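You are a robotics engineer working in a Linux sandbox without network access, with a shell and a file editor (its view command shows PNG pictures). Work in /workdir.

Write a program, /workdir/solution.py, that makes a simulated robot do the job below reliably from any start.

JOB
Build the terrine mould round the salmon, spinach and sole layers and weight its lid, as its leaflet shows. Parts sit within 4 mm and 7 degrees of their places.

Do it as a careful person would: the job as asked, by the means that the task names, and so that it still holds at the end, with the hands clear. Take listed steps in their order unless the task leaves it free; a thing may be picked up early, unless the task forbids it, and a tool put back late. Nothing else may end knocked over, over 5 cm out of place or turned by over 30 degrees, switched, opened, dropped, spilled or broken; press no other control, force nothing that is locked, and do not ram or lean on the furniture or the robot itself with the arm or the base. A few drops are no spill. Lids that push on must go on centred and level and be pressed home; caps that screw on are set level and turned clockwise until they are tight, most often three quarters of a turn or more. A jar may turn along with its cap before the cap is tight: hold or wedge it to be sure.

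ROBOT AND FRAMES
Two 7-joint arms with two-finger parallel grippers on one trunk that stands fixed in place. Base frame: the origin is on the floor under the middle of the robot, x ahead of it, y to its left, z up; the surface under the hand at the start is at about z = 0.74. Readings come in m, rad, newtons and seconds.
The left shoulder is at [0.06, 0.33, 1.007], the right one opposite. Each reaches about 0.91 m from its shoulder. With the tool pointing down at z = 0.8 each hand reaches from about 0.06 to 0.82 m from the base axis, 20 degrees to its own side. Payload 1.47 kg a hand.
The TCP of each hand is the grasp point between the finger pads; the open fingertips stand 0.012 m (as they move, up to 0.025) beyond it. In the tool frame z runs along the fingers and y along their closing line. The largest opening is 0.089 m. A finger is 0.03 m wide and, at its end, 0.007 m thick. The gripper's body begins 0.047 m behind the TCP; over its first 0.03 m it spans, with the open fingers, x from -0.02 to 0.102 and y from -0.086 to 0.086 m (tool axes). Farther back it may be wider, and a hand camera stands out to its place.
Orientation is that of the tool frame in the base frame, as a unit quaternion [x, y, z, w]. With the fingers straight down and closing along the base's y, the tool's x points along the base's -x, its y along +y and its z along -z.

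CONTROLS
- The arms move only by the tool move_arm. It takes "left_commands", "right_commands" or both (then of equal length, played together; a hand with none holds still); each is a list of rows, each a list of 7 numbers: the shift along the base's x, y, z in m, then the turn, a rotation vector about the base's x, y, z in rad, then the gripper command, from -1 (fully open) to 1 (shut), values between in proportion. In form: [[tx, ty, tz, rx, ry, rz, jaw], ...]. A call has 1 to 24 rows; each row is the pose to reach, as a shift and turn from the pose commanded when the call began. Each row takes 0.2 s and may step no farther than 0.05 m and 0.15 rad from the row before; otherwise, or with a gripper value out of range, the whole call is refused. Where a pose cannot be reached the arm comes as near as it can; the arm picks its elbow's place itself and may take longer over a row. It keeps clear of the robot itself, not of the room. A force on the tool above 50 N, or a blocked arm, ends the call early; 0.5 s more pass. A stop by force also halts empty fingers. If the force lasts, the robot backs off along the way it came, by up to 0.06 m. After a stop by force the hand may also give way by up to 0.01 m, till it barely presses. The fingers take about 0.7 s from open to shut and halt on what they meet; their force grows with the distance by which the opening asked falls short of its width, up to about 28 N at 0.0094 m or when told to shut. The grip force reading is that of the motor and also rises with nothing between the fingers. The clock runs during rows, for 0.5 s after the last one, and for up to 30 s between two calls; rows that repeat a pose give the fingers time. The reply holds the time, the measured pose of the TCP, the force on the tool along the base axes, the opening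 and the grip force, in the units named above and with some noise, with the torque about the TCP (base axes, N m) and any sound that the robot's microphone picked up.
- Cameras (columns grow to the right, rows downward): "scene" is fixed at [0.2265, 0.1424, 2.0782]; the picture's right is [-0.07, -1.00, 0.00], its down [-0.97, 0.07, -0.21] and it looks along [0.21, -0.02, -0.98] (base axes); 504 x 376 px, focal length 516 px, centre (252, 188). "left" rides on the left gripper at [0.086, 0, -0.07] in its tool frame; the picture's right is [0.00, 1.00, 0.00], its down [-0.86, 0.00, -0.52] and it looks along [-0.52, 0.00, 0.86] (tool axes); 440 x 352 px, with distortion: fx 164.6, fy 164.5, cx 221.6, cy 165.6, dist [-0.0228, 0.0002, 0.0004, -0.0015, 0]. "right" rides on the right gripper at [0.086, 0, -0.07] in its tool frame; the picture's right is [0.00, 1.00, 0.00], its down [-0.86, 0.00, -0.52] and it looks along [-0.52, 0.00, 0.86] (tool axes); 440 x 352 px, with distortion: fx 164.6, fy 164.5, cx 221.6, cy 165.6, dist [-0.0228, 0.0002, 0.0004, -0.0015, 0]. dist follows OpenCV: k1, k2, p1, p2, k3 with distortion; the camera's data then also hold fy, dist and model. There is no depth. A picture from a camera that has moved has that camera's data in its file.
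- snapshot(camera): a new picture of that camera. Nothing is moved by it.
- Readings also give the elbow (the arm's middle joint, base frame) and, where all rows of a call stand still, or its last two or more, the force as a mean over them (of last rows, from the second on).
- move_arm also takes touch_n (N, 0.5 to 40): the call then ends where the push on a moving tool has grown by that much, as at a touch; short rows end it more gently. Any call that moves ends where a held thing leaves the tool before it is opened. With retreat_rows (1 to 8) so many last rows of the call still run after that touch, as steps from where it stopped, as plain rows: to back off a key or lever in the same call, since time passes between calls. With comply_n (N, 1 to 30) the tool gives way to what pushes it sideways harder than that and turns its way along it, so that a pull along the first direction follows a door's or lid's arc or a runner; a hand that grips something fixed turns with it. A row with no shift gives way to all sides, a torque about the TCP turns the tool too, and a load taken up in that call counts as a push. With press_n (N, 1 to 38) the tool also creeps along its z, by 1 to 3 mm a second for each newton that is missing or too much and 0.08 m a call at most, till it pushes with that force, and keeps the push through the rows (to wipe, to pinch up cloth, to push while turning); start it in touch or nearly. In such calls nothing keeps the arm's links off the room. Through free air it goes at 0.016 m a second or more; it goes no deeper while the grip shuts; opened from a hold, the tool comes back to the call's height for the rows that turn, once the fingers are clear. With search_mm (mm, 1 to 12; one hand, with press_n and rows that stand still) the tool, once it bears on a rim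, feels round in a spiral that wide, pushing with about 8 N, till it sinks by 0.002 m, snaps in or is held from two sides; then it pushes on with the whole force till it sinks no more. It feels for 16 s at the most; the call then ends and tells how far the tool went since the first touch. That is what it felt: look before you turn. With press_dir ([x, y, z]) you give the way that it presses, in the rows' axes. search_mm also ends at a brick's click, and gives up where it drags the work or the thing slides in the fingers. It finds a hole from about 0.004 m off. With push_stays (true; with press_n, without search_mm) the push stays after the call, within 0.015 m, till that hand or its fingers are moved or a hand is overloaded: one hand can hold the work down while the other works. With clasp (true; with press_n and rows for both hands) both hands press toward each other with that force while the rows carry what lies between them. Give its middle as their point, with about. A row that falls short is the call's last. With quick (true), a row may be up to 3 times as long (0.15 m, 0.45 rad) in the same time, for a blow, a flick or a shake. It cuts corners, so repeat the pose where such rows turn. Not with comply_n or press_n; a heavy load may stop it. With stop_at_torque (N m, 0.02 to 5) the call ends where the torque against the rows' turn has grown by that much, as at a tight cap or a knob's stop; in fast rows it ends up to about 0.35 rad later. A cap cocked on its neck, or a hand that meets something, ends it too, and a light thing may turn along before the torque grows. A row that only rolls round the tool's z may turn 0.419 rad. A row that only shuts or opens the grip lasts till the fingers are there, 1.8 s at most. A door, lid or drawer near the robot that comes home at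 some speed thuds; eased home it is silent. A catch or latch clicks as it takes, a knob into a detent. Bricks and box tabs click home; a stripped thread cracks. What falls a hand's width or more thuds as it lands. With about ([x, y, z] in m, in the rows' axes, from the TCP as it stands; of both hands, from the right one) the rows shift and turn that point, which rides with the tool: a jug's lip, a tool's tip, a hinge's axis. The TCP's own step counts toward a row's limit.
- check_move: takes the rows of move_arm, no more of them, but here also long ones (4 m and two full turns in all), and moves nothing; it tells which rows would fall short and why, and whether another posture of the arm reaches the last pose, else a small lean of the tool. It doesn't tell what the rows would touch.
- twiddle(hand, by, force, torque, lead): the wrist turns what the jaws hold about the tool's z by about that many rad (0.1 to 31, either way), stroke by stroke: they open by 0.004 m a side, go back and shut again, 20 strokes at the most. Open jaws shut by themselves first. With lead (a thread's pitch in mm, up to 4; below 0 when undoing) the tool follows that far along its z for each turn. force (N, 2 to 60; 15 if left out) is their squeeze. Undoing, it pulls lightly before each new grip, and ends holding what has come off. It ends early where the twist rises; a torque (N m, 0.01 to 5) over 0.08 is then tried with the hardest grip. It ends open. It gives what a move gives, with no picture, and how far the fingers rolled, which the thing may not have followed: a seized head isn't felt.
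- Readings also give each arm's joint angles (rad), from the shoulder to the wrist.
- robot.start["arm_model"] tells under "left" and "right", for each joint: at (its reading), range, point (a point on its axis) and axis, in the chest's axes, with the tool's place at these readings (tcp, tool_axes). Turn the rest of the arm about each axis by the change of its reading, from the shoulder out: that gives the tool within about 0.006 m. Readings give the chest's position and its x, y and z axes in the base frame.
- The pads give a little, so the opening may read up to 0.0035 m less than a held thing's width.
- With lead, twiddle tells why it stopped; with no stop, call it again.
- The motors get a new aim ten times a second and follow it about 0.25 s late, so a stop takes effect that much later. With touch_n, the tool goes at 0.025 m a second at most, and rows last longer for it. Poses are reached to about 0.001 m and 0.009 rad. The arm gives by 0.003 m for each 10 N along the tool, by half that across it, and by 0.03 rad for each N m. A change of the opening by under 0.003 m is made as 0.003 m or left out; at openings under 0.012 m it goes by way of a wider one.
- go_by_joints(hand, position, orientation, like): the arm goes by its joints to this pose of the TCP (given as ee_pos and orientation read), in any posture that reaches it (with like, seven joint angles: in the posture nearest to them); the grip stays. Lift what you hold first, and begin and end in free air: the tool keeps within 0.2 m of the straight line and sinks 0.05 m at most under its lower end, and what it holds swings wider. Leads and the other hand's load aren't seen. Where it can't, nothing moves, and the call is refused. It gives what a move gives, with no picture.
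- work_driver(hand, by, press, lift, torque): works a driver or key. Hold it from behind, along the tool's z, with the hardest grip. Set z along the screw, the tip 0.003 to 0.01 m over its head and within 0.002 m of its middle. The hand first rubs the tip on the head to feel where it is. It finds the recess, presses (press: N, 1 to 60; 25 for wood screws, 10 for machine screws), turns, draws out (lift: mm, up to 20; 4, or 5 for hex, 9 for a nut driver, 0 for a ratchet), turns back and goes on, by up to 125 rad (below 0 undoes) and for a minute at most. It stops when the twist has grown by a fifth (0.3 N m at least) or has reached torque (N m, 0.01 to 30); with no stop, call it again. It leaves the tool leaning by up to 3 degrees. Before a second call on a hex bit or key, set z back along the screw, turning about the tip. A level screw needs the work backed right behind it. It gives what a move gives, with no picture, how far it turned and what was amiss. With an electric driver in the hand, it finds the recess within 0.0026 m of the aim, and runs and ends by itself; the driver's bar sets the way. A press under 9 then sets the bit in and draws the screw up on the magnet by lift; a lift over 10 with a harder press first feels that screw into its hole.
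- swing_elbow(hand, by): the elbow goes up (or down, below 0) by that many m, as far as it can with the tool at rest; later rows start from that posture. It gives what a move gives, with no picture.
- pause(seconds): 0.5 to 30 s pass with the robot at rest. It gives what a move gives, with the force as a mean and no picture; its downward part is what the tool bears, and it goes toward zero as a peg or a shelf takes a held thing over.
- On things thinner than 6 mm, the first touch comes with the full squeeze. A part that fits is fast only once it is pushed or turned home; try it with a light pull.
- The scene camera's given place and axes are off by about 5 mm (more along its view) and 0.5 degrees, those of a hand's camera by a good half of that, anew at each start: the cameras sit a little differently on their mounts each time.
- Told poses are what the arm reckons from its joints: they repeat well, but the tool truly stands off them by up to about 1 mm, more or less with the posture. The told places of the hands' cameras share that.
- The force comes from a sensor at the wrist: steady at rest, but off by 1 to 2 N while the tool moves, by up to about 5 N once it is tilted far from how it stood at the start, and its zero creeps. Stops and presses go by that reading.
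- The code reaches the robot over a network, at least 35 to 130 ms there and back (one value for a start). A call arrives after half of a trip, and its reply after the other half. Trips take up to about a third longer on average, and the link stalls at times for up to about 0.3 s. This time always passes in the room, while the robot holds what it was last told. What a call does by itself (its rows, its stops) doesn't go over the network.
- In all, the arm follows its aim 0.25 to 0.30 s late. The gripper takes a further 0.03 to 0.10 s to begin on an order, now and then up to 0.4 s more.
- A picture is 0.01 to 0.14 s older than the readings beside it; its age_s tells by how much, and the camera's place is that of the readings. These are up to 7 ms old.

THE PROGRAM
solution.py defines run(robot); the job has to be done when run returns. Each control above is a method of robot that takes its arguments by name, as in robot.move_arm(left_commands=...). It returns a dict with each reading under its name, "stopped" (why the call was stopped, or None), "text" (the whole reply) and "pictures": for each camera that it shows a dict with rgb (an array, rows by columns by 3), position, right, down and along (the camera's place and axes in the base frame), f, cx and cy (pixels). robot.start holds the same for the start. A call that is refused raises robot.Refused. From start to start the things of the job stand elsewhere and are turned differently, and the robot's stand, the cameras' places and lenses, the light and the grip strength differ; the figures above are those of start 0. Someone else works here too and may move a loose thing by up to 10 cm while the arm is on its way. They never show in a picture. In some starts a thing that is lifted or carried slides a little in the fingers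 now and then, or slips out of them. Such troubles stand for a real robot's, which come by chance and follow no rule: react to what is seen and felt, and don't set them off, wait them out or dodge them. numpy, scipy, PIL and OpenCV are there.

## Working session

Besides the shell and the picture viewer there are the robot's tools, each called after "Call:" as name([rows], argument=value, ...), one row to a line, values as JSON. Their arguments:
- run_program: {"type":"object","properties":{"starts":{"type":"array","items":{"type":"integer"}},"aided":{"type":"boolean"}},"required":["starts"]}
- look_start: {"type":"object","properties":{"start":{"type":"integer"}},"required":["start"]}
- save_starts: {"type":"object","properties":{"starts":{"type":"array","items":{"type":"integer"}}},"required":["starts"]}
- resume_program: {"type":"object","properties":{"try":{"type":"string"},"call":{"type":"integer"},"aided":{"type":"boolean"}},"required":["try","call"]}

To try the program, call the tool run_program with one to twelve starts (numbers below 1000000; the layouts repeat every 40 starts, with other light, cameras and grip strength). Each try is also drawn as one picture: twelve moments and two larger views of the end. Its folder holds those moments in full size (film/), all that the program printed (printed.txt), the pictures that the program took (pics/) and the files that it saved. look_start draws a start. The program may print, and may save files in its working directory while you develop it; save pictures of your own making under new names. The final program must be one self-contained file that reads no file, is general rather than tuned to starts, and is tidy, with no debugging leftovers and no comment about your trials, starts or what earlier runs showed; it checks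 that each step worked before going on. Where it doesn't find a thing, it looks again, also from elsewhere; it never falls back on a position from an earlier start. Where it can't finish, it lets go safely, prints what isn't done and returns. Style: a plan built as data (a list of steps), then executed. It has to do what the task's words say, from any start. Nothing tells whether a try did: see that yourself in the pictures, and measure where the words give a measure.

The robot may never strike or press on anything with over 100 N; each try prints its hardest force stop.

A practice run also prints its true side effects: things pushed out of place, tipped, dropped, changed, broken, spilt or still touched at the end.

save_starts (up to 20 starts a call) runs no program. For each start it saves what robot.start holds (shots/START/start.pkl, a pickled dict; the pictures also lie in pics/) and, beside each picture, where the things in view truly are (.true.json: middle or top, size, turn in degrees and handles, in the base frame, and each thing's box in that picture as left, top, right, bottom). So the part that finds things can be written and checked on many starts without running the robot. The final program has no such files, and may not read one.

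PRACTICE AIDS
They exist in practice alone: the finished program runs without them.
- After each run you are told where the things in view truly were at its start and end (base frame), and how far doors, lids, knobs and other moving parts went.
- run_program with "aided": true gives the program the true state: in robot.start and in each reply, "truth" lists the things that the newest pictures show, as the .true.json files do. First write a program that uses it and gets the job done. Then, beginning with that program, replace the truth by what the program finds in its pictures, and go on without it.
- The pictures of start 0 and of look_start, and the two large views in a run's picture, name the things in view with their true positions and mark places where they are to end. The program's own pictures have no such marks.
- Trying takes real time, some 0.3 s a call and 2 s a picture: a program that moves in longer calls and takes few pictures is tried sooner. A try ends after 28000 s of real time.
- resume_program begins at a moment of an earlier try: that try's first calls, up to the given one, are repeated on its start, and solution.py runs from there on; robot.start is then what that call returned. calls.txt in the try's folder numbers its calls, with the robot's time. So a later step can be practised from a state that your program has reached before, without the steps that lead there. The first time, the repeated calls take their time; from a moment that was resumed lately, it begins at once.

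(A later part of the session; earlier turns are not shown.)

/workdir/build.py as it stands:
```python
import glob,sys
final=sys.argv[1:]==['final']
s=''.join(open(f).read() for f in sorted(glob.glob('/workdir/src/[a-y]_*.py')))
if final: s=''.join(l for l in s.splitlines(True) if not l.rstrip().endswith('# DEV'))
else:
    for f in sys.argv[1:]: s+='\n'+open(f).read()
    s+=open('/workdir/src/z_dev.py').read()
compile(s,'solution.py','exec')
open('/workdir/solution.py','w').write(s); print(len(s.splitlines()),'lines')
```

```bash
cd /workdir; grep -E 'TROUBLE|INSPECT|CHOOSE|^locate' runs/028_start216/log.txt | cut -c1-170 | tail -n +11; echo; for r in runs/025_* runs/026_* runs/027_* runs/028_*; do n=$(grep -c '^entry.*True' $r/log.txt); m=$(grep -c CHOOSE $r/log.txt); c=$(grep -c REFUSED $r/log.txt); echo -n "${r#runs/}:t$n,c$m,r$c "; done
```

```text
CHOOSE salmon layer [ 566.  -322.6  744.2] [ 0.  0. 18.] right cost 0.1 tilt 0 depth 14.5 lean 0.0 at [ 0.  0. 17.]
TROUBLE the right arm was stopped: stopped in row 4 (right hand): the held thing left the tool; the commanded pose is now the measured one
locate salmon layer [ 565.5 -320.8  752.5] tilt 1 89 0.73
CHOOSE salmon layer [ 565.6 -320.9  744. ] [ 0.  0. 18.] right cost 0.1 tilt 0 depth 14.5 lean 0.0 at [ 0.  0. 17.]
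INSPECT salmon layer 0.8 [-0.4 -0.5  0.3  2.1]  0.0 1.42/1.03
CHOOSE spinach layer [ 644.7 -323.   744. ] [ 0.  0. 35.] right cost 0.1 tilt 0 depth 14.5 lean 0.0 at [ 0.  0. 17.]
INSPECT spinach layer 0.77 [ 0.1 -0.3  0.2  3. ]  0.0 1.58/1.04
CHOOSE sole layer [ 487.8 -321.3  744.4] [ 0.  0. 52.] right cost 0.0 tilt 0 depth 14.5 lean 0.0 at [ 0.  0. 17.]
INSPECT sole layer 0.63 [-0.2 -0.9 -0.3  4.2]  0.0 0.98/0.76
CHOOSE long wall [677.8 161.5 747.6] [ 0.  29.1  8. ] left cost 1.5 tilt -5 depth 17 lean 0.0 at [ 0.  0. 74.]
INSPECT long wall 0.75 [ 0.4  0.  -0.3  6.2] top -0.0 -1.0 1.16/0.58
CHOOSE long wall [630.  156.7 747.5] [  0.  -29.1   8. ] left cost 3.7 tilt 25 depth 17 lean 0.0 at [ 0.  0. 74.]
TROUBLE the long wall is not in the fingers
locate long wall [631.1 157.1 784.9] tilt 0 96 0.56
CHOOSE long wall [631.3 157.  747.9] [  0.  -29.1   8. ] left cost 3.7 tilt 25 depth 17 lean 0.0 at [ 0.  0. 74.]
INSPECT long wall 0.74 [-0.3 -0.  -0.   1.6] top 0.0 0.0 1.27/0.73
INSPECT long wall 0.71 [ 0.3  0.6 -0.2  9.6] top 0.0 0.0 1.54/0.68
CHOOSE end wall [586.7 107.2 747.8] [-74.5   0.    8. ] right cost 1.0 tilt 0 depth 23 lean 0.0 at [ 0.  0. 74.]
TROUBLE the right arm was stopped: stopped in row 5 (right hand): the held thing left the tool; the commanded pose is now the measured one
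locate end wall [585.  107.8 784.6] tilt 5 96 0.66
CHOOSE end wall [577.8 196.7 747.1] [74.5  0.   8. ] left cost 1.1 tilt 0 depth 23 lean 0.0 at [ 0.  0. 74.]
INSPECT end wall 0.86 [0.6 0.  0.4 7.7]  -1.0 1.10/0.62
CHOOSE end wall [588.1 108.2 747.8] [-74.5   0.    8. ] right cost 1.1 tilt 0 depth 23 lean 0.0 at [ 0.  0. 74.]
TROUBLE the end wall has slid to the fingertips
locate end wall [590.  111.  784.7] tilt 5 96 0.55
CHOOSE end wall [586.8 110.8 747.8] [-74.5   0.    8. ] right cost 1.6 tilt -10 depth 23 lean 0.0 at [ 0.  0. 74.]
INSPECT end wall 0.92 [-0.4 -1.4 -0.   4.2]  0.0 1.16/0.54
CHOOSE clamp [453.1 234.4 740.3] [-74.5   0.   60. ] right cost 0.2 tilt 0 depth 21 lean 0 at [ 0.  0. 34.]
INSPECT clamp 0.92 [-0.4 -1.   0.2 11.3]  -1.0 1.36/0.66
CHOOSE clamp [555.9 302.1 740.2] [74.5  0.  60. ] left cost 0.3 tilt 0 depth 21 lean 0 at [ 0.  0. 34.]
INSPECT clamp 0.8 [ 0.7 -0.8  0.4  1.2]  0.0 1.17/0.63
CHOOSE lid [472.5 -51.8 739.9] [ 0.  0. 69.] right cost 0.0 tilt 0 depth 24 lean 0.0 at [ 0.  0. 38.]
INSPECT lid 0.88 [ 0.9 -0.8 -0.3  4.1]  0.0 1.31/0.88
CHOOSE weight [ 742.6 -293.5  739.8] [37.5  0.  79. ] right cost 1.1 tilt 0 depth 23 lean 0.0 at [ 0.  0. 30.]
INSPECT weight 0.68 [ 0.6 -0.7 -0.1  0.8]  0.0 0.92/0.92
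CHOOSE weight [762.4 -86.1 740. ] [-37.5   0.   79. ] right cost 3.6 tilt 15 depth 23 lean 0.0 at [ 0.  0. 30.]
INSPECT weight 0.89 [ 1.1 -1.1 -0.8  1.8]  0.0 1.06/0.73

025_start103:t0,c12,r0 025_start104:t0,c12,r0 025_start105:t1,c12,r0 025_start120:t0,c12,r0 025_start121:t0,c12,r0 025_start130:t0,c12,r0 025_start131:t0,c12,r0 025_start99:t0,c15,r0 026_start107:t0,c12,r0 026_start111:t0,c16,r0 026_start112:t0,c13,r0 026_start114:t0,c12,r0 026_start115:t0,c13,r0 026_start117:t0,c13,r0 027_start200:t1,c12,r0 027_start201:t0,c12,r0 027_start202:t0,c12,r0 027_start203:t0,c13,r0 027_start204:t0,c13,r0 027_start205:t0,c12,r0 027_start206:t0,c12,r0 027_start207:t1,c12,r0 027_start208:t0,c13,r0 027_start209:t0,c12,r0 028_start210:t0,c12,r0 028_start211:t0,c12,r0 028_start212:t0,c12,r1 028_start213:t0,c12,r0 028_start214:t1,c14,r0 028_start215:t0,c12,r0 028_start216:t0,c16,r0 028_start217:t0,c12,r0 028_start218:t0,c13,r0 028_start219:t0,c14,r0 
```

Call:
run_program(starts=[220,221,222,223,224,225,226,227,228,229])

```text
start 220: the program ran to its end; ended at 737 s after 430 calls; force stops 0; side effects: none; picture: runs/029_start220/film.png
truly, at the start (base frame, m): mould base middle [0.656, -0.023, 0.749], turned -91.0 degrees; long wall middle [0.663, 0.218, 0.785], turned -83.0 degrees; end wall middle [0.61, 0.257, 0.785], turned -83.0 degrees; wall clamp middle [0.51, 0.259, 0.761], turned -92.0 degrees; long wall middle [0.71, 0.223, 0.785], turned -83.0 degrees; end wall middle [0.62, 0.168, 0.785], turned -83.0 degrees; wall clamp middle [0.538, 0.114, 0.761], turned -35.0 degrees; salmon layer middle [0.656, -0.279, 0.752], turned -89.0 degrees; spinach layer middle [0.734, -0.277, 0.752], turned -89.0 degrees; sole layer middle [0.578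, -0.28, 0.752], turned -89.0 degrees; press lid middle [0.508, -0.051, 0.759], turned -54.0 degrees; press weight middle [0.807, 0.157, 0.755], turned -28.0 degrees; press weight middle [0.792, 0.008, 0.755], turned 84.0 degrees; fillet tray middle [0.656, -0.279, 0.744], turned -89.0 degrees; draining rack middle [0.639, 0.215, 0.75], turned -83.0 degrees
truly, at the end (base frame, m): mould base middle [0.656, -0.023, 0.749], turned -91.0 degrees; long wall middle [0.627, -0.022, 0.785], turned 89.0 degrees; end wall middle [0.656, -0.097, 0.785], turned 179.0 degrees; wall clamp middle [0.657, 0.052, 0.817], turned 89.0 degrees; long wall middle [0.685, -0.024, 0.785], turned 89.0 degrees; end wall middle [0.659, 0.052, 0.785], turned 179.0 degrees; wall clamp middle [0.655, -0.097, 0.817], turned 89.0 degrees; press lid middle [0.656, -0.023, 0.827], turned -91.0 degrees; press weight middle [0.658, 0.015, 0.833], turned -97.0 degrees; press weight middle [0.656, -0.06, 0.833], turned -7.0 degrees; wire rack middle [0.556, 0.49, 0.755], turned -90.0 degrees; wood chip cup middle [0.524, 0.637, 0.75], turned -90.0 degrees; spirit burner middle [0.606, 0.637, 0.758], turned -90.0 degrees; drip plate middle [0.716, 0.495, 0.757], turned -90.0 degrees; fillet tray middle [0.656, -0.279, 0.744], turned -89.0 degrees; sardine middle [0.533, 0.773, 0.752], turned -90.0 degrees
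Once more: the left arm was stopped: stopped in row 4 (left hand): the held thing left the tool; the commanded pose is now the measured one
The mould is built.

start 221: the program ran to its end; ended at 773 s after 432 calls; force stops 0; side effects: none; picture: runs/029_start221/film.png
truly, at the start (base frame, m): mould base middle [0.68, 0.031, 0.749], turned -111.0 degrees; long wall middle [0.677, 0.269, 0.785], turned -94.0 degrees; end wall middle [0.633, 0.318, 0.785], turned -94.0 degrees; wall clamp middle [0.477, 0.37, 0.757], turned -178.0 degrees; long wall middle [0.725, 0.266, 0.785], turned -94.0 degrees; end wall middle [0.626, 0.228, 0.785], turned -94.0 degrees; wall clamp middle [0.503, 0.166, 0.757], turned 30.0 degrees; salmon layer middle [0.624, -0.228, 0.752], turned -91.0 degrees; spinach layer middle [0.702, -0.23, 0.752], turned -91.0 degrees; sole layer middle [0.546, -0.226, 0.752], turned -91.0 degrees; press lid middle [0.55, 0.039, 0.759], turned -87.0 degrees; press weight middle [0.829, 0.111, 0.755], turned -26.0 degrees; press weight middle [0.839, -0.053, 0.755], turned -11.0 degrees; fillet tray middle [0.624, -0.228, 0.744], turned -91.0 degrees; draining rack middle [0.653, 0.271, 0.75], turned -94.0 degrees
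truly, at the end (base frame, m): mould base middle [0.68, 0.031, 0.749], turned -111.0 degrees; long wall middle [0.706, 0.021, 0.785], turned -111.0 degrees; end wall middle [0.653, -0.039, 0.785], turned 159.0 degrees; wall clamp middle [0.706, 0.1, 0.817], turned -111.0 degrees; long wall middle [0.652, 0.041, 0.785], turned 69.0 degrees; end wall middle [0.707, 0.1, 0.785], turned 159.0 degrees; wall clamp middle [0.653, -0.038, 0.817], turned 69.0 degrees; press lid middle [0.679, 0.03, 0.827], turned 69.0 degrees; press weight middle [0.666, -0.005, 0.833], turned -129.0 degrees; press weight middle [0.692, 0.065, 0.833], turned 44.0 degrees; wire rack middle [0.556, 0.54, 0.755], turned -90.0 degrees; wood chip cup middle [0.524, 0.687, 0.75], turned -90.0 degrees; spirit burner middle [0.606, 0.687, 0.758], turned -90.0 degrees; draining rack middle [0.653, 0.271, 0.75], turned -94.0 degrees; fillet tray middle [0.624, -0.228, 0.744], turned -91.0 degrees; drip plate middle [0.716, 0.545, 0.757], turned -90.0 degrees
Once more: the spinach layer is not where it was
The mould is built.

start 222: the program ran to its end; ended at 681 s after 404 calls; force stops 0; side effects: none; picture: runs/029_start222/film.png
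truly, at the start (base frame, m): mould base middle [0.589, 0.016, 0.749], turned -91.0 degrees; long wall middle [0.57, 0.265, 0.785], turned -90.0 degrees; end wall middle [0.522, 0.31, 0.785], turned -90.0 degrees; wall clamp middle [0.407, 0.143, 0.757], turned -65.0 degrees; long wall middle [0.618, 0.265, 0.785], turned -90.0 degrees; end wall middle [0.522, 0.22, 0.785], turned -90.0 degrees; wall clamp middle [0.652, 0.408, 0.757], turned -172.0 degrees; salmon layer middle [0.558, -0.226, 0.752], turned -89.0 degrees; spinach layer middle [0.636, -0.226, 0.752], turned -89.0 degrees; sole layer middle [0.48, -0.227, 0.752], turned -89.0 degrees; press lid middle [0.476, 0.001, 0.759], turned -84.0 degrees; press weight middle [0.751, 0.079, 0.755], turned -162.0 degrees; press weight middle [0.751, -0.113, 0.755], turned 83.0 degrees; draining rack middle [0.546, 0.265, 0.75], turned -90.0 degrees; fillet tray middle [0.558, -0.226, 0.744], turned -89.0 degrees; wire rack middle [0.456, 0.54, 0.755], turned -90.0 degrees
truly, at the end (base frame, m): mould base middle [0.589, 0.016, 0.749], turned -91.0 degrees; long wall middle [0.56, 0.016, 0.785], turned 89.0 degrees; end wall middle [0.589, -0.059, 0.785], turned 179.0 degrees; wall clamp middle [0.59, 0.09, 0.817], turned 89.0 degrees; long wall middle [0.618, 0.015, 0.785], turned -91.0 degrees; end wall middle [0.591, 0.09, 0.785], turned 179.0 degrees; wall clamp middle [0.588, -0.058, 0.817], turned -91.0 degrees; press lid middle [0.591, 0.016, 0.827], turned -91.0 degrees; press weight middle [0.592, 0.052, 0.833], turned -67.0 degrees; press weight middle [0.591, -0.021, 0.833], turned 179.0 degrees; wire rack middle [0.456, 0.54, 0.755], turned -90.0 degrees; wood chip cup middle [0.424, 0.687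, 0.75], turned -90.0 degrees; drip plate middle [0.616, 0.545, 0.757], turned -90.0 degrees; spirit burner middle [0.506, 0.687, 0.758], turned -90.0 degrees; draining rack middle [0.546, 0.265, 0.75], turned -90.0 degrees; fillet tray middle [0.558, -0.226, 0.744], turned -89.0 degrees
The mould is built.

start 223: the program ran to its end; ended at 695 s after 428 calls; force stops 0; side effects: none; picture: runs/029_start223/film.png
truly, at the start (base frame, m): mould base middle [0.527, 0.084, 0.749], turned 93.0 degrees; long wall middle [0.52, 0.315, 0.785], turned -90.0 degrees; end wall middle [0.472, 0.36, 0.785], turned -90.0 degrees; wall clamp middle [0.337, 0.19, 0.757], turned -103.0 degrees; long wall middle [0.568, 0.315, 0.785], turned -90.0 degrees; end wall middle [0.472, 0.27, 0.785], turned -90.0 degrees; wall clamp middle [0.325, 0.056, 0.757], turned -165.0 degrees; salmon layer middle [0.488, -0.135, 0.752], turned -89.0 degrees; spinach layer middle [0.566, -0.133, 0.752], turned -89.0 degrees; sole layer middle [0.41, -0.136, 0.752], turned -89.0 degrees; press lid middle [0.399, 0.071, 0.759], turned -106.0 degrees; press weight middle [0.635, 0.352, 0.755], turned -162.0 degrees; press weight middle [0.646, 0.141, 0.755], turned -88.0 degrees; draining rack middle [0.496, 0.315, 0.75], turned -90.0 degrees; fillet tray middle [0.488, -0.135, 0.744], turned -89.0 degrees; wire rack middle [0.406, 0.59, 0.755], turned -90.0 degrees
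truly, at the end (base frame, m): mould base middle [0.527, 0.084, 0.749], turned 93.0 degrees; long wall middle [0.498, 0.083, 0.785], turned 93.0 degrees; end wall middle [0.532, 0.009, 0.785], turned -176.0 degrees; wall clamp middle [0.532, 0.01, 0.817], turned -87.0 degrees; long wall middle [0.556, 0.086, 0.785], turned -87.0 degrees; end wall middle [0.523, 0.159, 0.785], turned -177.0 degrees; wall clamp middle [0.523, 0.159, 0.817], turned -87.0 degrees; press lid middle [0.527, 0.084, 0.827], turned -87.0 degrees; press weight middle [0.526, 0.121, 0.833], turned 161.0 degrees; press weight middle [0.53, 0.047, 0.833], turned -166.0 degrees; wire rack middle [0.406, 0.59, 0.755], turned -90.0 degrees; draining rack middle [0.496, 0.315, 0.75], turned -90.0 degrees; drip plate middle [0.566, 0.595, 0.757], turned -90.0 degrees; press ram middle [0.561, -0.628, 0.789], turned -90.0 degrees; wood chip cup middle [0.374, 0.737, 0.75], turned -90.0 degrees; strainer basket middle [0.681, -0.584, 0.781], turned -90.0 degrees
Once more: the left arm was stopped: stopped in row 6 (left hand): the held thing left the tool; the commanded pose is now the measured one
The mould is built.

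start 224: the program ran to its end; ended at 804 s after 458 calls; force stops 0; side effects: none; picture: runs/029_start224/film.png
truly, at the start (base frame, m): mould base middle [0.644, 0.025, 0.749], turned -93.0 degrees; long wall middle [0.615, 0.274, 0.785], turned -91.0 degrees; end wall middle [0.568, 0.32, 0.785], turned -91.0 degrees; wall clamp middle [0.449, 0.361, 0.757], turned 148.0 degrees; long wall middle [0.663, 0.273, 0.785], turned -91.0 degrees; end wall middle [0.566, 0.23, 0.785], turned -91.0 degrees; wall clamp middle [0.432, 0.233, 0.757], turned 164.0 degrees; salmon layer middle [0.629, -0.196, 0.752], turned -94.0 degrees; spinach layer middle [0.707, -0.201, 0.752], turned -94.0 degrees; sole layer middle [0.551, -0.19, 0.752], turned -94.0 degrees; press lid middle [0.493, 0.056, 0.759], turned -124.0 degrees; press weight middle [0.781, 0.001, 0.755], turned 170.0 degrees; press weight middle [0.776, 0.132, 0.755], turned 74.0 degrees; draining rack middle [0.591, 0.274, 0.75], turned -91.0 degrees; wire rack middle [0.506, 0.54, 0.755], turned -90.0 degrees; fillet tray middle [0.629, -0.196, 0.744], turned -94.0 degrees
truly, at the end (base frame, m): mould base middle [0.644, 0.025, 0.749], turned -93.0 degrees; long wall middle [0.616, 0.027, 0.785], turned 87.0 degrees; end wall middle [0.64, -0.049, 0.785], turned 177.0 degrees; wall clamp middle [0.649, 0.099, 0.817], turned -93.0 degrees; long wall middle [0.673, 0.024, 0.785], turned 87.0 degrees; end wall middle [0.649, 0.1, 0.785], turned 177.0 degrees; wall clamp middle [0.641, -0.048, 0.817], turned -93.0 degrees; press lid middle [0.644, 0.026, 0.827], turned -93.0 degrees; press weight middle [0.642, -0.012, 0.833], turned -118.0 degrees; press weight middle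 [0.647, 0.063, 0.833], turned 161.0 degrees; wire rack middle [0.506, 0.54, 0.755], turned -90.0 degrees; draining rack middle [0.591, 0.274, 0.75], turned -91.0 degrees; drip plate middle [0.666, 0.545, 0.757], turned -90.0 degrees; press ram middle [0.661, -0.678, 0.789], turned -90.0 degrees
Once more: the spinach layer is not where it was
The mould is built.

start 225: the program ran to its end; ended at 740 s after 439 calls; force stops 0; side effects: none; picture: runs/029_start225/film.png
truly, at the start (base frame, m): mould base middle [0.643, -0.022, 0.749], turned -97.0 degrees; long wall middle [0.617, 0.243, 0.785], turned -101.0 degrees; end wall middle [0.579, 0.296, 0.785], turned -101.0 degrees; wall clamp middle [0.439, 0.139, 0.757], turned -155.0 degrees; long wall middle [0.664, 0.233, 0.785], turned -101.0 degrees; end wall middle [0.561, 0.208, 0.785], turned -101.0 degrees; wall clamp middle [0.508, 0.138, 0.761], turned 149.0 degrees; salmon layer middle [0.581, -0.243, 0.752], turned -89.0 degrees; spinach layer middle [0.659, -0.241, 0.752], turned -89.0 degrees; sole layer middle [0.503, -0.244, 0.752], turned -89.0 degrees; press lid middle [0.495, -0.008, 0.759], turned -91.0 degrees; press weight middle [0.75, 0.082, 0.755], turned -66.0 degrees; press weight middle [0.764, 0.001, 0.755], turned -30.0 degrees; fillet tray middle [0.581, -0.243, 0.744], turned -89.0 degrees; draining rack middle [0.593, 0.248, 0.75], turned -101.0 degrees; wire rack middle [0.506, 0.49, 0.755], turned -90.0 degrees
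truly, at the end (base frame, m): mould base middle [0.643, -0.022, 0.749], turned -97.0 degrees; long wall middle [0.614, -0.019, 0.785], turned 83.0 degrees; end wall middle [0.635, -0.097, 0.785], turned 173.0 degrees; wall clamp middle [0.635, -0.096, 0.817], turned -96.0 degrees; long wall middle [0.672, -0.026, 0.785], turned 83.0 degrees; end wall middle [0.653, 0.051, 0.785], turned 173.0 degrees; wall clamp middle [0.652, 0.052, 0.817], turned 83.0 degrees; press lid middle [0.643, -0.022, 0.827], turned -97.0 degrees; press weight middle [0.639, -0.06, 0.833], turned -153.0 degrees; press weight middle [0.648, 0.015, 0.833], turned -97.0 degrees; wire rack middle [0.506, 0.49, 0.755], turned -90.0 degrees; wood chip cup middle [0.474, 0.637, 0.75], turned -90.0 degrees; spirit burner middle [0.556, 0.637, 0.758], turned -90.0 degrees; drip plate middle [0.666, 0.495, 0.757], turned -90.0 degrees; fillet tray middle [0.581, -0.243, 0.744], turned -89.0 degrees; draining rack middle [0.593, 0.248, 0.75], turned -101.0 degrees
Once more: the salmon layer is not in the fingers
The mould is built.

start 226: the program ran to its end; ended at 748 s after 441 calls; force stops 0; side effects: none; picture: runs/029_start226/film.png
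truly, at the start (base frame, m): mould base middle [0.685, 0.031, 0.749], turned -90.0 degrees; long wall middle [0.655, 0.251, 0.785], turned -90.0 degrees; end wall middle [0.607, 0.296, 0.785], turned -90.0 degrees; wall clamp middle [0.485, 0.127, 0.757], turned -28.0 degrees; long wall middle [0.703, 0.251, 0.785], turned -90.0 degrees; end wall middle [0.607, 0.206, 0.785], turned -90.0 degrees; wall clamp middle [0.533, 0.404, 0.757], turned -55.0 degrees; salmon layer middle [0.671, -0.208, 0.752], turned -79.0 degrees; spinach layer middle [0.748, -0.194, 0.752], turned -79.0 degrees; sole layer middle [0.594, -0.223, 0.752], turned -79.0 degrees; press lid middle [0.552, -0.005, 0.759], turned -131.0 degrees; press weight middle [0.786, 0.193, 0.755], turned 11.0 degrees; press weight middle [0.803, 0.123, 0.755], turned -175.0 degrees; draining rack middle [0.631, 0.251, 0.75], turned -90.0 degrees; wire rack middle [0.556, 0.54, 0.755], turned -90.0 degrees
truly, at the end (base frame, m): mould base middle [0.685, 0.031, 0.749], turned -90.0 degrees; long wall middle [0.656, 0.031, 0.785], turned 90.0 degrees; end wall middle [0.685, -0.044, 0.785], turned 180.0 degrees; wall clamp middle [0.685, -0.043, 0.817], turned 90.0 degrees; long wall middle [0.714, 0.031, 0.785], turned 90.0 degrees; end wall middle [0.685, 0.105, 0.785], turned 179.0 degrees; wall clamp middle [0.685, 0.105, 0.817], turned -90.0 degrees; press lid middle [0.686, 0.031, 0.827], turned 90.0 degrees; press weight middle [0.686, 0.068, 0.833], turned -101.0 degrees; press weight middle [0.687, -0.006, 0.833], turned 103.0 degrees; wire rack middle [0.556, 0.54, 0.755], turned -90.0 degrees; wood chip cup middle [0.524, 0.687, 0.75], turned -90.0 degrees; spirit burner middle [0.606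, 0.687, 0.758], turned -90.0 degrees; draining rack middle [0.631, 0.251, 0.75], turned -90.0 degrees; drip plate middle [0.716, 0.545, 0.757], turned -90.0 degrees
The mould is built.

start 227: the program ran to its end; ended at 681 s after 399 calls; force stops 0; side effects: none; picture: runs/029_start227/film.png
truly, at the start (base frame, m): mould base middle [0.56, 0.065, 0.749], turned -90.0 degrees; long wall middle [0.52, 0.315, 0.785], turned -90.0 degrees; end wall middle [0.472, 0.36, 0.785], turned -90.0 degrees; wall clamp middle [0.37, 0.094, 0.757], turned 25.0 degrees; long wall middle [0.568, 0.315, 0.785], turned -90.0 degrees; end wall middle [0.472, 0.27, 0.785], turned -90.0 degrees; wall clamp middle [0.684, 0.268, 0.757], turned 44.0 degrees; salmon layer middle [0.523, -0.182, 0.752], turned -91.0 degrees; spinach layer middle [0.601, -0.184, 0.752], turned -91.0 degrees; sole layer middle [0.445, -0.181, 0.752], turned -91.0 degrees; press lid middle [0.454, 0.109, 0.759], turned -86.0 degrees; press weight middle [0.343, 0.213, 0.755], turned -49.0 degrees; press weight middle [0.695, -0.039, 0.755], turned 49.0 degrees; draining rack middle [0.496, 0.315, 0.75], turned -90.0 degrees; fillet tray middle [0.523, -0.182, 0.744], turned -91.0 degrees
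truly, at the end (base frame, m): mould base middle [0.56, 0.065, 0.749], turned -90.0 degrees; long wall middle [0.531, 0.065, 0.785], turned 90.0 degrees; end wall middle [0.561, -0.01, 0.785], turned -180.0 degrees; wall clamp middle [0.56, 0.14, 0.817], turned 90.0 degrees; long wall middle [0.59, 0.065, 0.785], turned -90.0 degrees; end wall middle [0.56, 0.14, 0.785], turned -180.0 degrees; wall clamp middle [0.561, -0.01, 0.817], turned 90.0 degrees; press lid middle [0.561, 0.065, 0.827], turned -90.0 degrees; press weight middle [0.561, 0.028, 0.833], turned 4.0 degrees; press weight middle [0.561, 0.102, 0.833], turned 139.0 degrees; wire rack middle [0.406, 0.59, 0.755], turned -90.0 degrees; draining rack middle [0.496, 0.315, 0.75], turned -90.0 degrees; drip plate middle [0.566, 0.595, 0.757], turned -90.0 degrees; press ram middle [0.561, -0.628, 0.789], turned -90.0 degrees; spirit burner middle [0.456, 0.737, 0.758], turned -90.0 degrees; fillet tray middle [0.523, -0.182, 0.744], turned -91.0 degrees
The mould is built.

start 228: the program ran to its end; ended at 729 s after 426 calls; force stops 0; side effects: none; picture: runs/029_start228/film.png
truly, at the start (base frame, m): mould base middle [0.518, 0.02, 0.749], turned -91.0 degrees; long wall middle [0.49, 0.249, 0.785], turned -89.0 degrees; end wall middle [0.442, 0.293, 0.785], turned -89.0 degrees; wall clamp middle [0.628, 0.277, 0.757], turned -78.0 degrees; long wall middle [0.538, 0.25, 0.785], turned -89.0 degrees; end wall middle [0.443, 0.203, 0.785], turned -89.0 degrees; wall clamp middle [0.341, 0.227, 0.757], turned 173.0 degrees; salmon layer middle [0.467, -0.211, 0.752], turned -81.0 degrees; spinach layer middle [0.544, -0.199, 0.752], turned -81.0 degrees; sole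 layer middle [0.39, -0.222, 0.752], turned -81.0 degrees; press lid middle [0.382, 0.007, 0.759], turned -122.0 degrees; press weight middle [0.691, 0.064, 0.755], turned 73.0 degrees; press weight middle [0.674, -0.021, 0.755], turned -36.0 degrees; fillet tray middle [0.467, -0.211, 0.744], turned -81.0 degrees; draining rack middle [0.466, 0.249, 0.75], turned -89.0 degrees
truly, at the end (base frame, m): mould base middle [0.518, 0.02, 0.749], turned -91.0 degrees; long wall middle [0.489, 0.02, 0.785], turned 89.0 degrees; end wall middle [0.517, -0.054, 0.785], turned 180.0 degrees; wall clamp middle [0.52, 0.095, 0.817], turned -91.0 degrees; long wall middle [0.548, 0.02, 0.785], turned -91.0 degrees; end wall middle [0.519, 0.095, 0.785], turned 179.0 degrees; wall clamp middle [0.518, -0.054, 0.817], turned -91.0 degrees; press lid middle [0.519, 0.021, 0.827], turned -91.0 degrees; press weight middle [0.519, 0.059, 0.833], turned 163.0 degrees; press weight middle [0.518, -0.016, 0.833], turned -119.0 degrees; wire rack middle [0.406, 0.54, 0.755], turned -90.0 degrees; drip plate middle [0.566, 0.545, 0.757], turned -90.0 degrees; wood chip cup middle [0.374, 0.687, 0.75], turned -90.0 degrees; spirit burner middle [0.456, 0.687, 0.758], turned -90.0 degrees; draining rack middle [0.466, 0.249, 0.75], turned -89.0 degrees; fillet tray middle [0.467, -0.211, 0.744], turned -81.0 degrees
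Once more: the spinach layer is not where it was
The mould is built.

start 229: the program ran to its end; ended at 741 s after 423 calls; force stops 0; side effects: none; picture: runs/029_start229/film.png
truly, at the start (base frame, m): mould base middle [0.491, -0.092, 0.749], turned 93.0 degrees; long wall middle [0.559, 0.194, 0.785], turned -116.0 degrees; end wall middle [0.535, 0.255, 0.785], turned -116.0 degrees; wall clamp middle [0.365, 0.284, 0.757], turned 20.0 degrees; long wall middle [0.602, 0.173, 0.785], turned -116.0 degrees; end wall middle [0.496, 0.174, 0.785], turned -116.0 degrees; wall clamp middle [0.611, 0.035, 0.757], turned -79.0 degrees; salmon layer middle [0.486, -0.31, 0.752], turned -90.0 degrees; spinach layer middle [0.564, -0.31, 0.752], turned -90.0 degrees; sole layer middle [0.408, -0.31, 0.752], turned -90.0 degrees; press lid middle [0.354, 0.104, 0.759], turned 101.0 degrees; press weight middle [0.658, -0.308, 0.755], turned 174.0 degrees; press weight middle [0.598, -0.078, 0.755], turned 174.0 degrees; draining rack middle [0.537, 0.204, 0.75], turned -116.0 degrees; drip plate middle [0.566, 0.445, 0.757], turned -90.0 degrees; fillet tray middle [0.486, -0.31, 0.744], turned -90.0 degrees
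truly, at the end (base frame, m): mould base middle [0.491, -0.092, 0.749], turned 93.0 degrees; long wall middle [0.462, -0.094, 0.785], turned 93.0 degrees; end wall middle [0.496, -0.166, 0.785], turned -177.0 degrees; wall clamp middle [0.496, -0.167, 0.817], turned 93.0 degrees; long wall middle [0.52, -0.091, 0.785], turned -87.0 degrees; end wall middle [0.488, -0.018, 0.785], turned -177.0 degrees; wall clamp middle [0.486, -0.019, 0.817], turned 93.0 degrees; press lid middle [0.491, -0.093, 0.827], turned 93.0 degrees; press weight middle [0.489, -0.055, 0.833], turned 117.0 degrees; press weight middle [0.493, -0.131, 0.833], turned 95.0 degrees; wire rack middle [0.406, 0.44, 0.755], turned -90.0 degrees; drip plate middle [0.566, 0.445, 0.757], turned -90.0 degrees; fillet tray middle [0.486, -0.31, 0.744], turned -90.0 degrees; sardine tray middle [0.411, 0.723, 0.744], turned -90.0 degrees; sardine middle [0.439, 0.723, 0.752], turned -90.0 degrees; smoker stand middle [0.586, 0.685, 0.777], turned -90.0 degrees
The mould is built.
```

```bash
cd /workdir && for r in 028_start214 028_start219 029_start221 029_start224 029_start228 029_start226; do echo "== $r"; grep -E 'TROUBLE|INSPECT.*layer|CHOOSE.*layer|^locate.*layer|sight.*spinach' runs/$r/log.txt | cut -c1-120 | tail -n +4; done
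```

```text
== 028_start214
CHOOSE salmon layer [ 631.5 -276.8  744.4] [ 0.  0. 18.] right cost 0.1 tilt 0 depth 14.5 lean 0.0 at [ 0.  0. 17.]
INSPECT salmon layer 0.85 [-0.5  0.4  0.7  9.6]  0.0 1.36/1.00
CHOOSE spinach layer [ 710.4 -279.   744.4] [ 0.  0. 35.] right cost 3.8 tilt 0 depth 14.5 lean 0.0 at [ 0.  0. 17.]
sight spinach layer [ 709.8 -277.7  744.1] [-0.7  1.3 -0.3] [-0.   0.   1.9] 0.71
sight spinach layer [ 709.8 -277.7  743.9] [ 0.  -0.  -0.2] [-0.1  0.1 -0.1] 0.16
TROUBLE the spinach layer is not where it was
locate spinach layer [ 655.7 -277.7  753. ] tilt 1 90 0.65
CHOOSE spinach layer [ 655.9 -277.7  744.5] [ 0.  0. 35.] right cost 3.4 tilt 0 depth 14.5 lean 0.0 at [ 0.  0. 17.]
sight spinach layer [ 656.3 -278.2  744.1] [ 0.4 -0.5 -0.4] [ 4.   9.7 -5.5] 0.79
sight spinach layer [ 656.1 -278.   744.1] [-0.2  0.2  0.1] [-7.8 14.3  0.3] 0.78
INSPECT spinach layer 0.74 [-0.2  0.6  0.2 13.3]  0.0 1.36/1.13
CHOOSE sole layer [ 553.6 -275.5  744.4] [ 0.  0. 52.] right cost 0.0 tilt 0 depth 14.5 lean 0.0 at [ 0.  0. 17.]
INSPECT sole layer 0.61 [ 0.6 -0.3  0.1  7.6]  0.0 1.11/0.70
== 028_start219
CHOOSE salmon layer [ 619.9 -176.2  744.9] [ 0.  0. 18.] right cost 0.1 tilt 0 depth 14.5 lean 0.0 at [ 0.  0. 17.]
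INSPECT salmon layer 0.86 [ 0.3  0.1  0.4 10.2]  0.0 1.29/0.94
CHOOSE spinach layer [ 699.3 -180.6  744.2] [ 0.  0. 35.] right cost 3.9 tilt 0 depth 14.5 lean 0.0 at [ 0.  0. 17.]
sight spinach layer [ 698.3 -181.5  744.1] [-1.  -0.9 -0.2] [ 0.1  0.  -2.1] 0.65
sight spinach layer [ 698.3 -181.4  743.7] [ 0.   0.1 -0.3] [-0.5  0.1  0.1] 0.2
TROUBLE the spinach layer is not where it was
locate spinach layer [ 647.1 -186.4  752.8] tilt 4 91 0.72
CHOOSE spinach layer [ 647.7 -186.3  744.4] [ 0.  0. 35.] right cost 0.7 tilt 0 depth 14.5 lean 0.0 at [ 0.  0. 17.]
sight spinach layer [ 647.9 -188.6  744.7] [ 0.2 -2.2  0.3] [ -6.4 -12.4   0.8] 0.7
sight spinach layer [ 648.  -188.4  744.2] [ 0.1  0.2 -0.4] [-16.6  -6.4  -1.6] 0.64
INSPECT spinach layer 0.69 [ 1.8 -0.4 -0.4  8.3]  0.0 0.77/0.75
CHOOSE spinach layer [587.   77.4 774.4] [ 0.  0. 35.] left cost 0.0 tilt 0 depth 14.5 lean 0.0 at [ 0.  0. 17.]
sight spinach layer [586.5  78.1 775.4] [-0.5  0.7  1. ] [-0.2  2.1  3.4] 0.99
sight spinach layer [586.4  78.3 775.3] [-0.1  0.2 -0.1] [-10.9   2.5  -1.4] 0.95
INSPECT spinach layer 0.78 [-0.3 -0.1  0.2  4.2]  -1.0 1.45/0.83
CHOOSE sole layer [ 542.  -172.5  744.8] [ 0.  0. 52.] left cost 0.1 tilt 0 depth 14.5 lean 0.0 at [ 0.  0. 17.]
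INSPECT sole layer 0.63 [ 0.7  0.5 -0.7  4.7]  0.0 0.86/0.74
== 029_start221
CHOOSE salmon layer [ 623.8 -227.8  744.5] [ 0.  0. 18.] right cost 0.6 tilt 5 depth 14.5 lean 0.0 at [ 0.  0. 17.]
INSPECT salmon layer 0.9 [0.1 0.5 0.5 2. ]  -1.0 1.48/0.96
CHOOSE spinach layer [ 703.  -229.6  744.2] [ 0.  0. 35.] right cost 4.4 tilt 5 depth 14.5 lean 0.0 at [ 0.  0. 17.]
sight spinach layer [ 701.7 -229.6  743.9] [-1.3 -0.  -0.2] [ 0.  -0.1  1.6] 0.63
sight spinach layer [ 701.7 -229.7  743.5] [ 0.  -0.1 -0.4] [ 0.7 -0.   0.4] 0.17
TROUBLE the spinach layer is not where it was
locate spinach layer [ 628.3 -239.4  752.2] tilt 1 93 0.72
CHOOSE spinach layer [ 628.4 -239.4  743.7] [ 0.  0. 35.] right cost 4.0 tilt 5 depth 14.5 lean 0.0 at [ 0.  0. 17.]
sight spinach layer [ 629.  -240.4  742.7] [ 0.6 -0.9 -1. ] [-3.  -6.7 -7.7] 0.84
sight spinach layer [ 628.8 -239.9  743.5] [-0.2  0.5  0.8] [ 2.2 -0.3  0.3] 0.9
INSPECT spinach layer 0.84 [-0.2 -0.  -0.1  4.6]  0.0 1.53/0.88
CHOOSE sole layer [ 545.6 -225.9  744.5] [ 0.  0. 52.] right cost 0.6 tilt 10 depth 14.5 lean 0.0 at [ 0.  0. 17.]
INSPECT sole layer 0.66 [-0.8  0.2 -0.2 10.4]  0.0 1.02/0.52
== 029_start224
CHOOSE salmon layer [ 629.9 -194.8  744.5] [ 0.  0. 18.] right cost 0.1 tilt 0 depth 14.5 lean 0.0 at [ 0.  0. 17.]
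INSPECT salmon layer 0.87 [0.3 0.  0.5 1.2]  0.0 1.48/1.21
CHOOSE spinach layer [ 709.1 -200.4  744.1] [ 0.  0. 35.] right cost 4.1 tilt -5 depth 14.5 lean 0.0 at [ 0.  0. 17.]
sight spinach layer [ 707.5 -200.4  744. ] [-1.6  0.  -0.1] [ 0.  -0.1  6.2] 0.68
sight spinach layer [ 707.5 -200.2  744.2] [-0.   0.2  0.2] [ 0.2 -0.1 -0.5] 0.14
TROUBLE the spinach layer is not where it was
locate spinach layer [ 659.3 -214.5  751.9] tilt 1 83 0.76
CHOOSE spinach layer [ 659.2 -214.4  743.4] [ 0.  0. 35.] right cost 4.4 tilt -5 depth 14.5 lean 0.0 at [ 0.  0. 17.]
sight spinach layer [ 659.  -215.3  742.7] [-0.1 -0.9 -0.7] [22.1  1.9  6. ] 0.84
sight spinach layer [ 658.9 -215.3  742.7] [-0.1 -0.  -0.1] [ 4.3  2.6 -0. ] 0.79
INSPECT spinach layer 0.85 [1.9 0.4 0.1 5.2]  -1.0 1.26/1.03
CHOOSE spinach layer [644.7  28.  775.1] [ 0.  0. 35.] left cost 0.0 tilt 0 depth 14.5 lean 0.0 at [ 0.  0. 17.]
sight spinach layer [644.9  28.3 775.1] [ 0.2  0.3 -0. ] [ 0.6 -1.7  1.2] 0.99
sight spinach layer [644.7  28.5 775. ] [-0.2  0.2 -0.1] [-2.  11.  -0.8] 0.83
INSPECT spinach layer 0.93 [-0.4  0.8 -0.1  5.7]  0.0 1.60/1.05
CHOOSE sole layer [ 552.1 -189.7  744.5] [ 0.  0. 52.] right cost 0.0 tilt 0 depth 14.5 lean 0.0 at [ 0.  0. 17.]
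INSPECT sole layer 0.75 [ 0.7 -0.9 -0.1  6. ]  0.0 1.29/0.77
== 029_start228
CHOOSE salmon layer [ 466.9 -210.4  744.2] [ 0.  0. 18.] left cost 0.1 tilt 0 depth 14.5 lean 0.0 at [ 0.  0. 17.]
INSPECT salmon layer 0.84 [-0.2  0.3 -0.2  1.1]  0.0 1.34/1.07
CHOOSE spinach layer [ 544.  -198.6  744.4] [ 0.  0. 35.] right cost 3.8 tilt -5 depth 14.5 lean 0.0 at [ 0.  0. 17.]
sight spinach layer [ 544.1 -199.   744.3] [ 0.1 -0.4 -0.1] [-0.1 -0.  -0.5] 0.7
sight spinach layer [ 544.1 -199.   744.4] [-0.  -0.   0.1] [-0.8 -0.1 -0.1] 0.31
TROUBLE the spinach layer is not where it was
locate spinach layer [ 494.4 -210.2  752.5] tilt 1 98 0.66
CHOOSE spinach layer [ 494.4 -210.1  744. ] [ 0.  0. 35.] left cost 3.7 tilt -5 depth 14.5 lean 0.0 at [ 0.  0. 17.]
sight spinach layer [ 494.  -210.5  741.8] [-0.5 -0.4 -2.1] [ 9. -8.  4.] 0.96
sight spinach layer [ 493.8 -211.1  743.3] [-0.2 -0.6  1.5] [-22.5   1.5  -3. ] 0.89
INSPECT spinach layer 0.78 [-0.1 -0.8  0.   7.6]  0.0 1.25/0.98
CHOOSE sole layer [ 389.5 -222.   744.3] [ 0.  0. 52.] left cost 0.0 tilt 0 depth 14.5 lean 0.0 at [ 0.  0. 17.]
INSPECT sole layer 0.74 [ 0.2 -0.5 -0.4  3.1]  0.0 1.32/0.51
== 029_start226
CHOOSE salmon layer [ 670.  -208.   744.6] [ 0.  0. 18.] right cost 0.9 tilt 10 depth 14.5 lean 0.0 at [ 0.  0. 17.]
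INSPECT salmon layer 0.84 [ 0.2 -0.6  0.4  2.1]  0.0 1.51/0.98
CHOOSE spinach layer [ 747.9 -194.4  744.4] [ 0.  0. 35.] right cost 5.2 tilt -10 depth 14.5 lean 0.0 at [ 0.  0. 17.]
sight spinach layer [ 747.5 -193.9  744.3] [-0.4  0.5 -0.1] [-0.1 -0.   5.5] 0.71
sight spinach layer [ 747.6 -194.1  743.8] [ 0.1 -0.2 -0.5] [0.  0.2 0.2] 0.88
INSPECT spinach layer 0.79 [-1.  0. -0.  4.]  0.0 1.15/0.95
CHOOSE sole layer [ 593.8 -222.2  744.3] [ 0.  0. 52.] right cost 1.0 tilt 10 depth 14.5 lean 0.0 at [ 0.  0. 17.]
INSPECT sole layer 0.7 [ 0.6 -0.6 -0.1  4.4]  0.0 1.39/0.72
```

```bash
cd /workdir && cp -r src src_029 && python3 build.py final && python3 lint.py 2>/dev/null; grep -n '#' solution.py | grep -v -- '-----' | cut -c1-170; grep -n 'print(' solution.py; md5sum solution.py; tail -62 solution.py
```

```text
1257 lines
unused def run
attrs never read set()
long lines []
[]
13:TABLE = 740.0   # height of the counter
14:HIGH = 945.0    # an empty hand travels at this height
15:WIDEST = 88.8   # opening of the fingers
179:    face: np.ndarray      # on the part: top and middle of the gripped faces, z up, y along the closing line
181:    depth: float          # how far the fingertips reach down from there
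182:    room: float = 20.0    # how much wider the fingers are as they come
183:    squeeze: float = 0.0  # the opening asked
185:    short: float = 0.0    # how far over its seat the part has to be let go
186:    feel: bool = False    # whether the fingertips go on down to what the part lies on
187:    lean: float = 0.0     # how far the fingers come in askew, and so tip the part as they shut
193:    shape: Shape          # the origin is the middle of its foot
194:    colour: tuple         # log of red/green, blue/green and brightness against the counter; then their spreads
196:    foot: float = TABLE   # height of what it stands on at first
197:    turns: int = 2        # in how many turns about its z it looks the same
198:    sketch: Shape = None  # the edges to search for, where they differ from the shape's
199:    held: Shape = None    # its shape in the fingers, where that differs
200:    falls: tuple = ()     # the turns about its x in which it may lie, other than upright
201:    rescues: tuple = ()   # holds by which one hand takes it from there and offers it to the other
270:    places: tuple                  # on the base
271:    entries: tuple = ()            # heights over its place at which the part meets a narrow opening
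272:    guides: Kind = None            # the parts that form that opening
273:    tolerance: tuple = (2.5, 2.5, 2.0, 0.05)   # along its x, y and z, and its turn
274:    sidle: tuple = (level(),)      # offsets from its place: the first for the way down, the others before the last entry
278:# A long wall comes down clear of the layers; then its rib hooks round their ends and draws them into line.
518:        self.bias = np.zeros(3)   # what the readings lack against the camera's data
521:        self.aimed = self.pose    # the pose commanded, which the rows of a call count from
638:MEETING = (430, 0, 985)   # where one hand passes a part to the other
639:TILTS = np.radians(np.arange(-55, 56, 5))   # of the tool, about the closing line
646:    place: np.ndarray = None   # where it belongs on the base, once it is there
648:    evidence: float = 0.45     # the share of its edges that a picture has to show; less once a doubt proved idle
649:    barred: tuple = ()         # the closing lines with which the hand met something on its way to it
661:    tool: np.ndarray            # the tool's pose on the part
662:    flip: np.ndarray = None     # the part's turn on its place
663:    origin: np.ndarray = None   # the tool's pose for putting the part back, while it holds on
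664:    opening: float = 0.0        # as the fingers shut on the part
799:SURVEY = ((380, 220, 0.5, 0.0), (550, 200, 0.5, 0.0), (660, 150, math.pi, 0.4))   # x, y to the arm's side, roll, lean
981:        if not views[1:]:   # the sides of a long thing match even where its ends do not
1234:                print("Once more:", trouble)
1252:        print("The mould is built.")
1254:        print(f"Stopped, as {reason}. Not done:", ", ".join(step.kind.name for step in left))
c5f47cd873012e1c77414918f4c74e29  solution.py

    def inspect(self, thing, arm, step, place):
        """Looks along and across the mould to see that the thing sits in its place, and its fellow still does."""
        views = [arm.look()]
        height = max(self.clear_height(hand(arm.opening), arm.pose, arm.across(self.base.pose, HIGH)), TABLE + 130)
        arm.rise(height)
        arm.move(arm.across(self.base.pose, height))
        views.append(arm.look())
        self.sight_mould(views, 1)
        fellows = [(other, other.place) for other in self.every(LONG_WALL) if step.kind is LONG_WALL and other.place is not None]
        for other, place in [(thing, place)] + fellows:
            if self.measure(other, place, views) < other.evidence:
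                raise Trouble(f"the {other.kind.name} is not seen in its place")
            other.place = place if all(abs(misfit(other, self.base.pose @ place)) < step.tolerance) else None

    def do(self, step):
        """Takes each part of the step to its place. After trouble it looks afresh and tries again."""
        missing, doubts = None, 0
        for _ in range(10):
            grip = None
            try:
                if missing:
                    self.find_mould()
                    self.find_again(missing, widely=doubts % 3 == 0)
                    missing = None
                thing, place, chosen = self.choose(step)
                if not chosen:
                    missing = thing
                    raise Trouble(f"no grip takes the {step.kind.name} to its place")
                grip, *takers = chosen
                self.pick(thing, grip)
                for taker in takers:
                    self.hand_over(thing, grip, taker, place)
                    grip = taker
                self.insert(thing, grip, step, place)
                self.let_go(grip)
                self.inspect(thing, grip.arm, step, place)
            except Trouble as trouble:
                print("Once more:", trouble)
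                doubts += 1
                if grip:
                    missing = thing if thing.place is None else None
                    with contextlib.suppress(Trouble):
                        self.back_off(thing, grip)
            if all(other.place is not None for other in self.every(step.kind)):
                return
        raise Trouble(f"the {step.kind.name} does not get to its place")


def run(robot):
    job, left = Job(robot), list(PLAN)
    try:
        job.take_stock()
        while left:
            job.do(left[0])
            del left[0]
        print("The mould is built.")
    except Trouble as reason:
        print(f"Stopped, as {reason}. Not done:", ", ".join(step.kind.name for step in left))
    for arm in job.arms:
        with contextlib.suppress(Trouble):
            arm.park()
```

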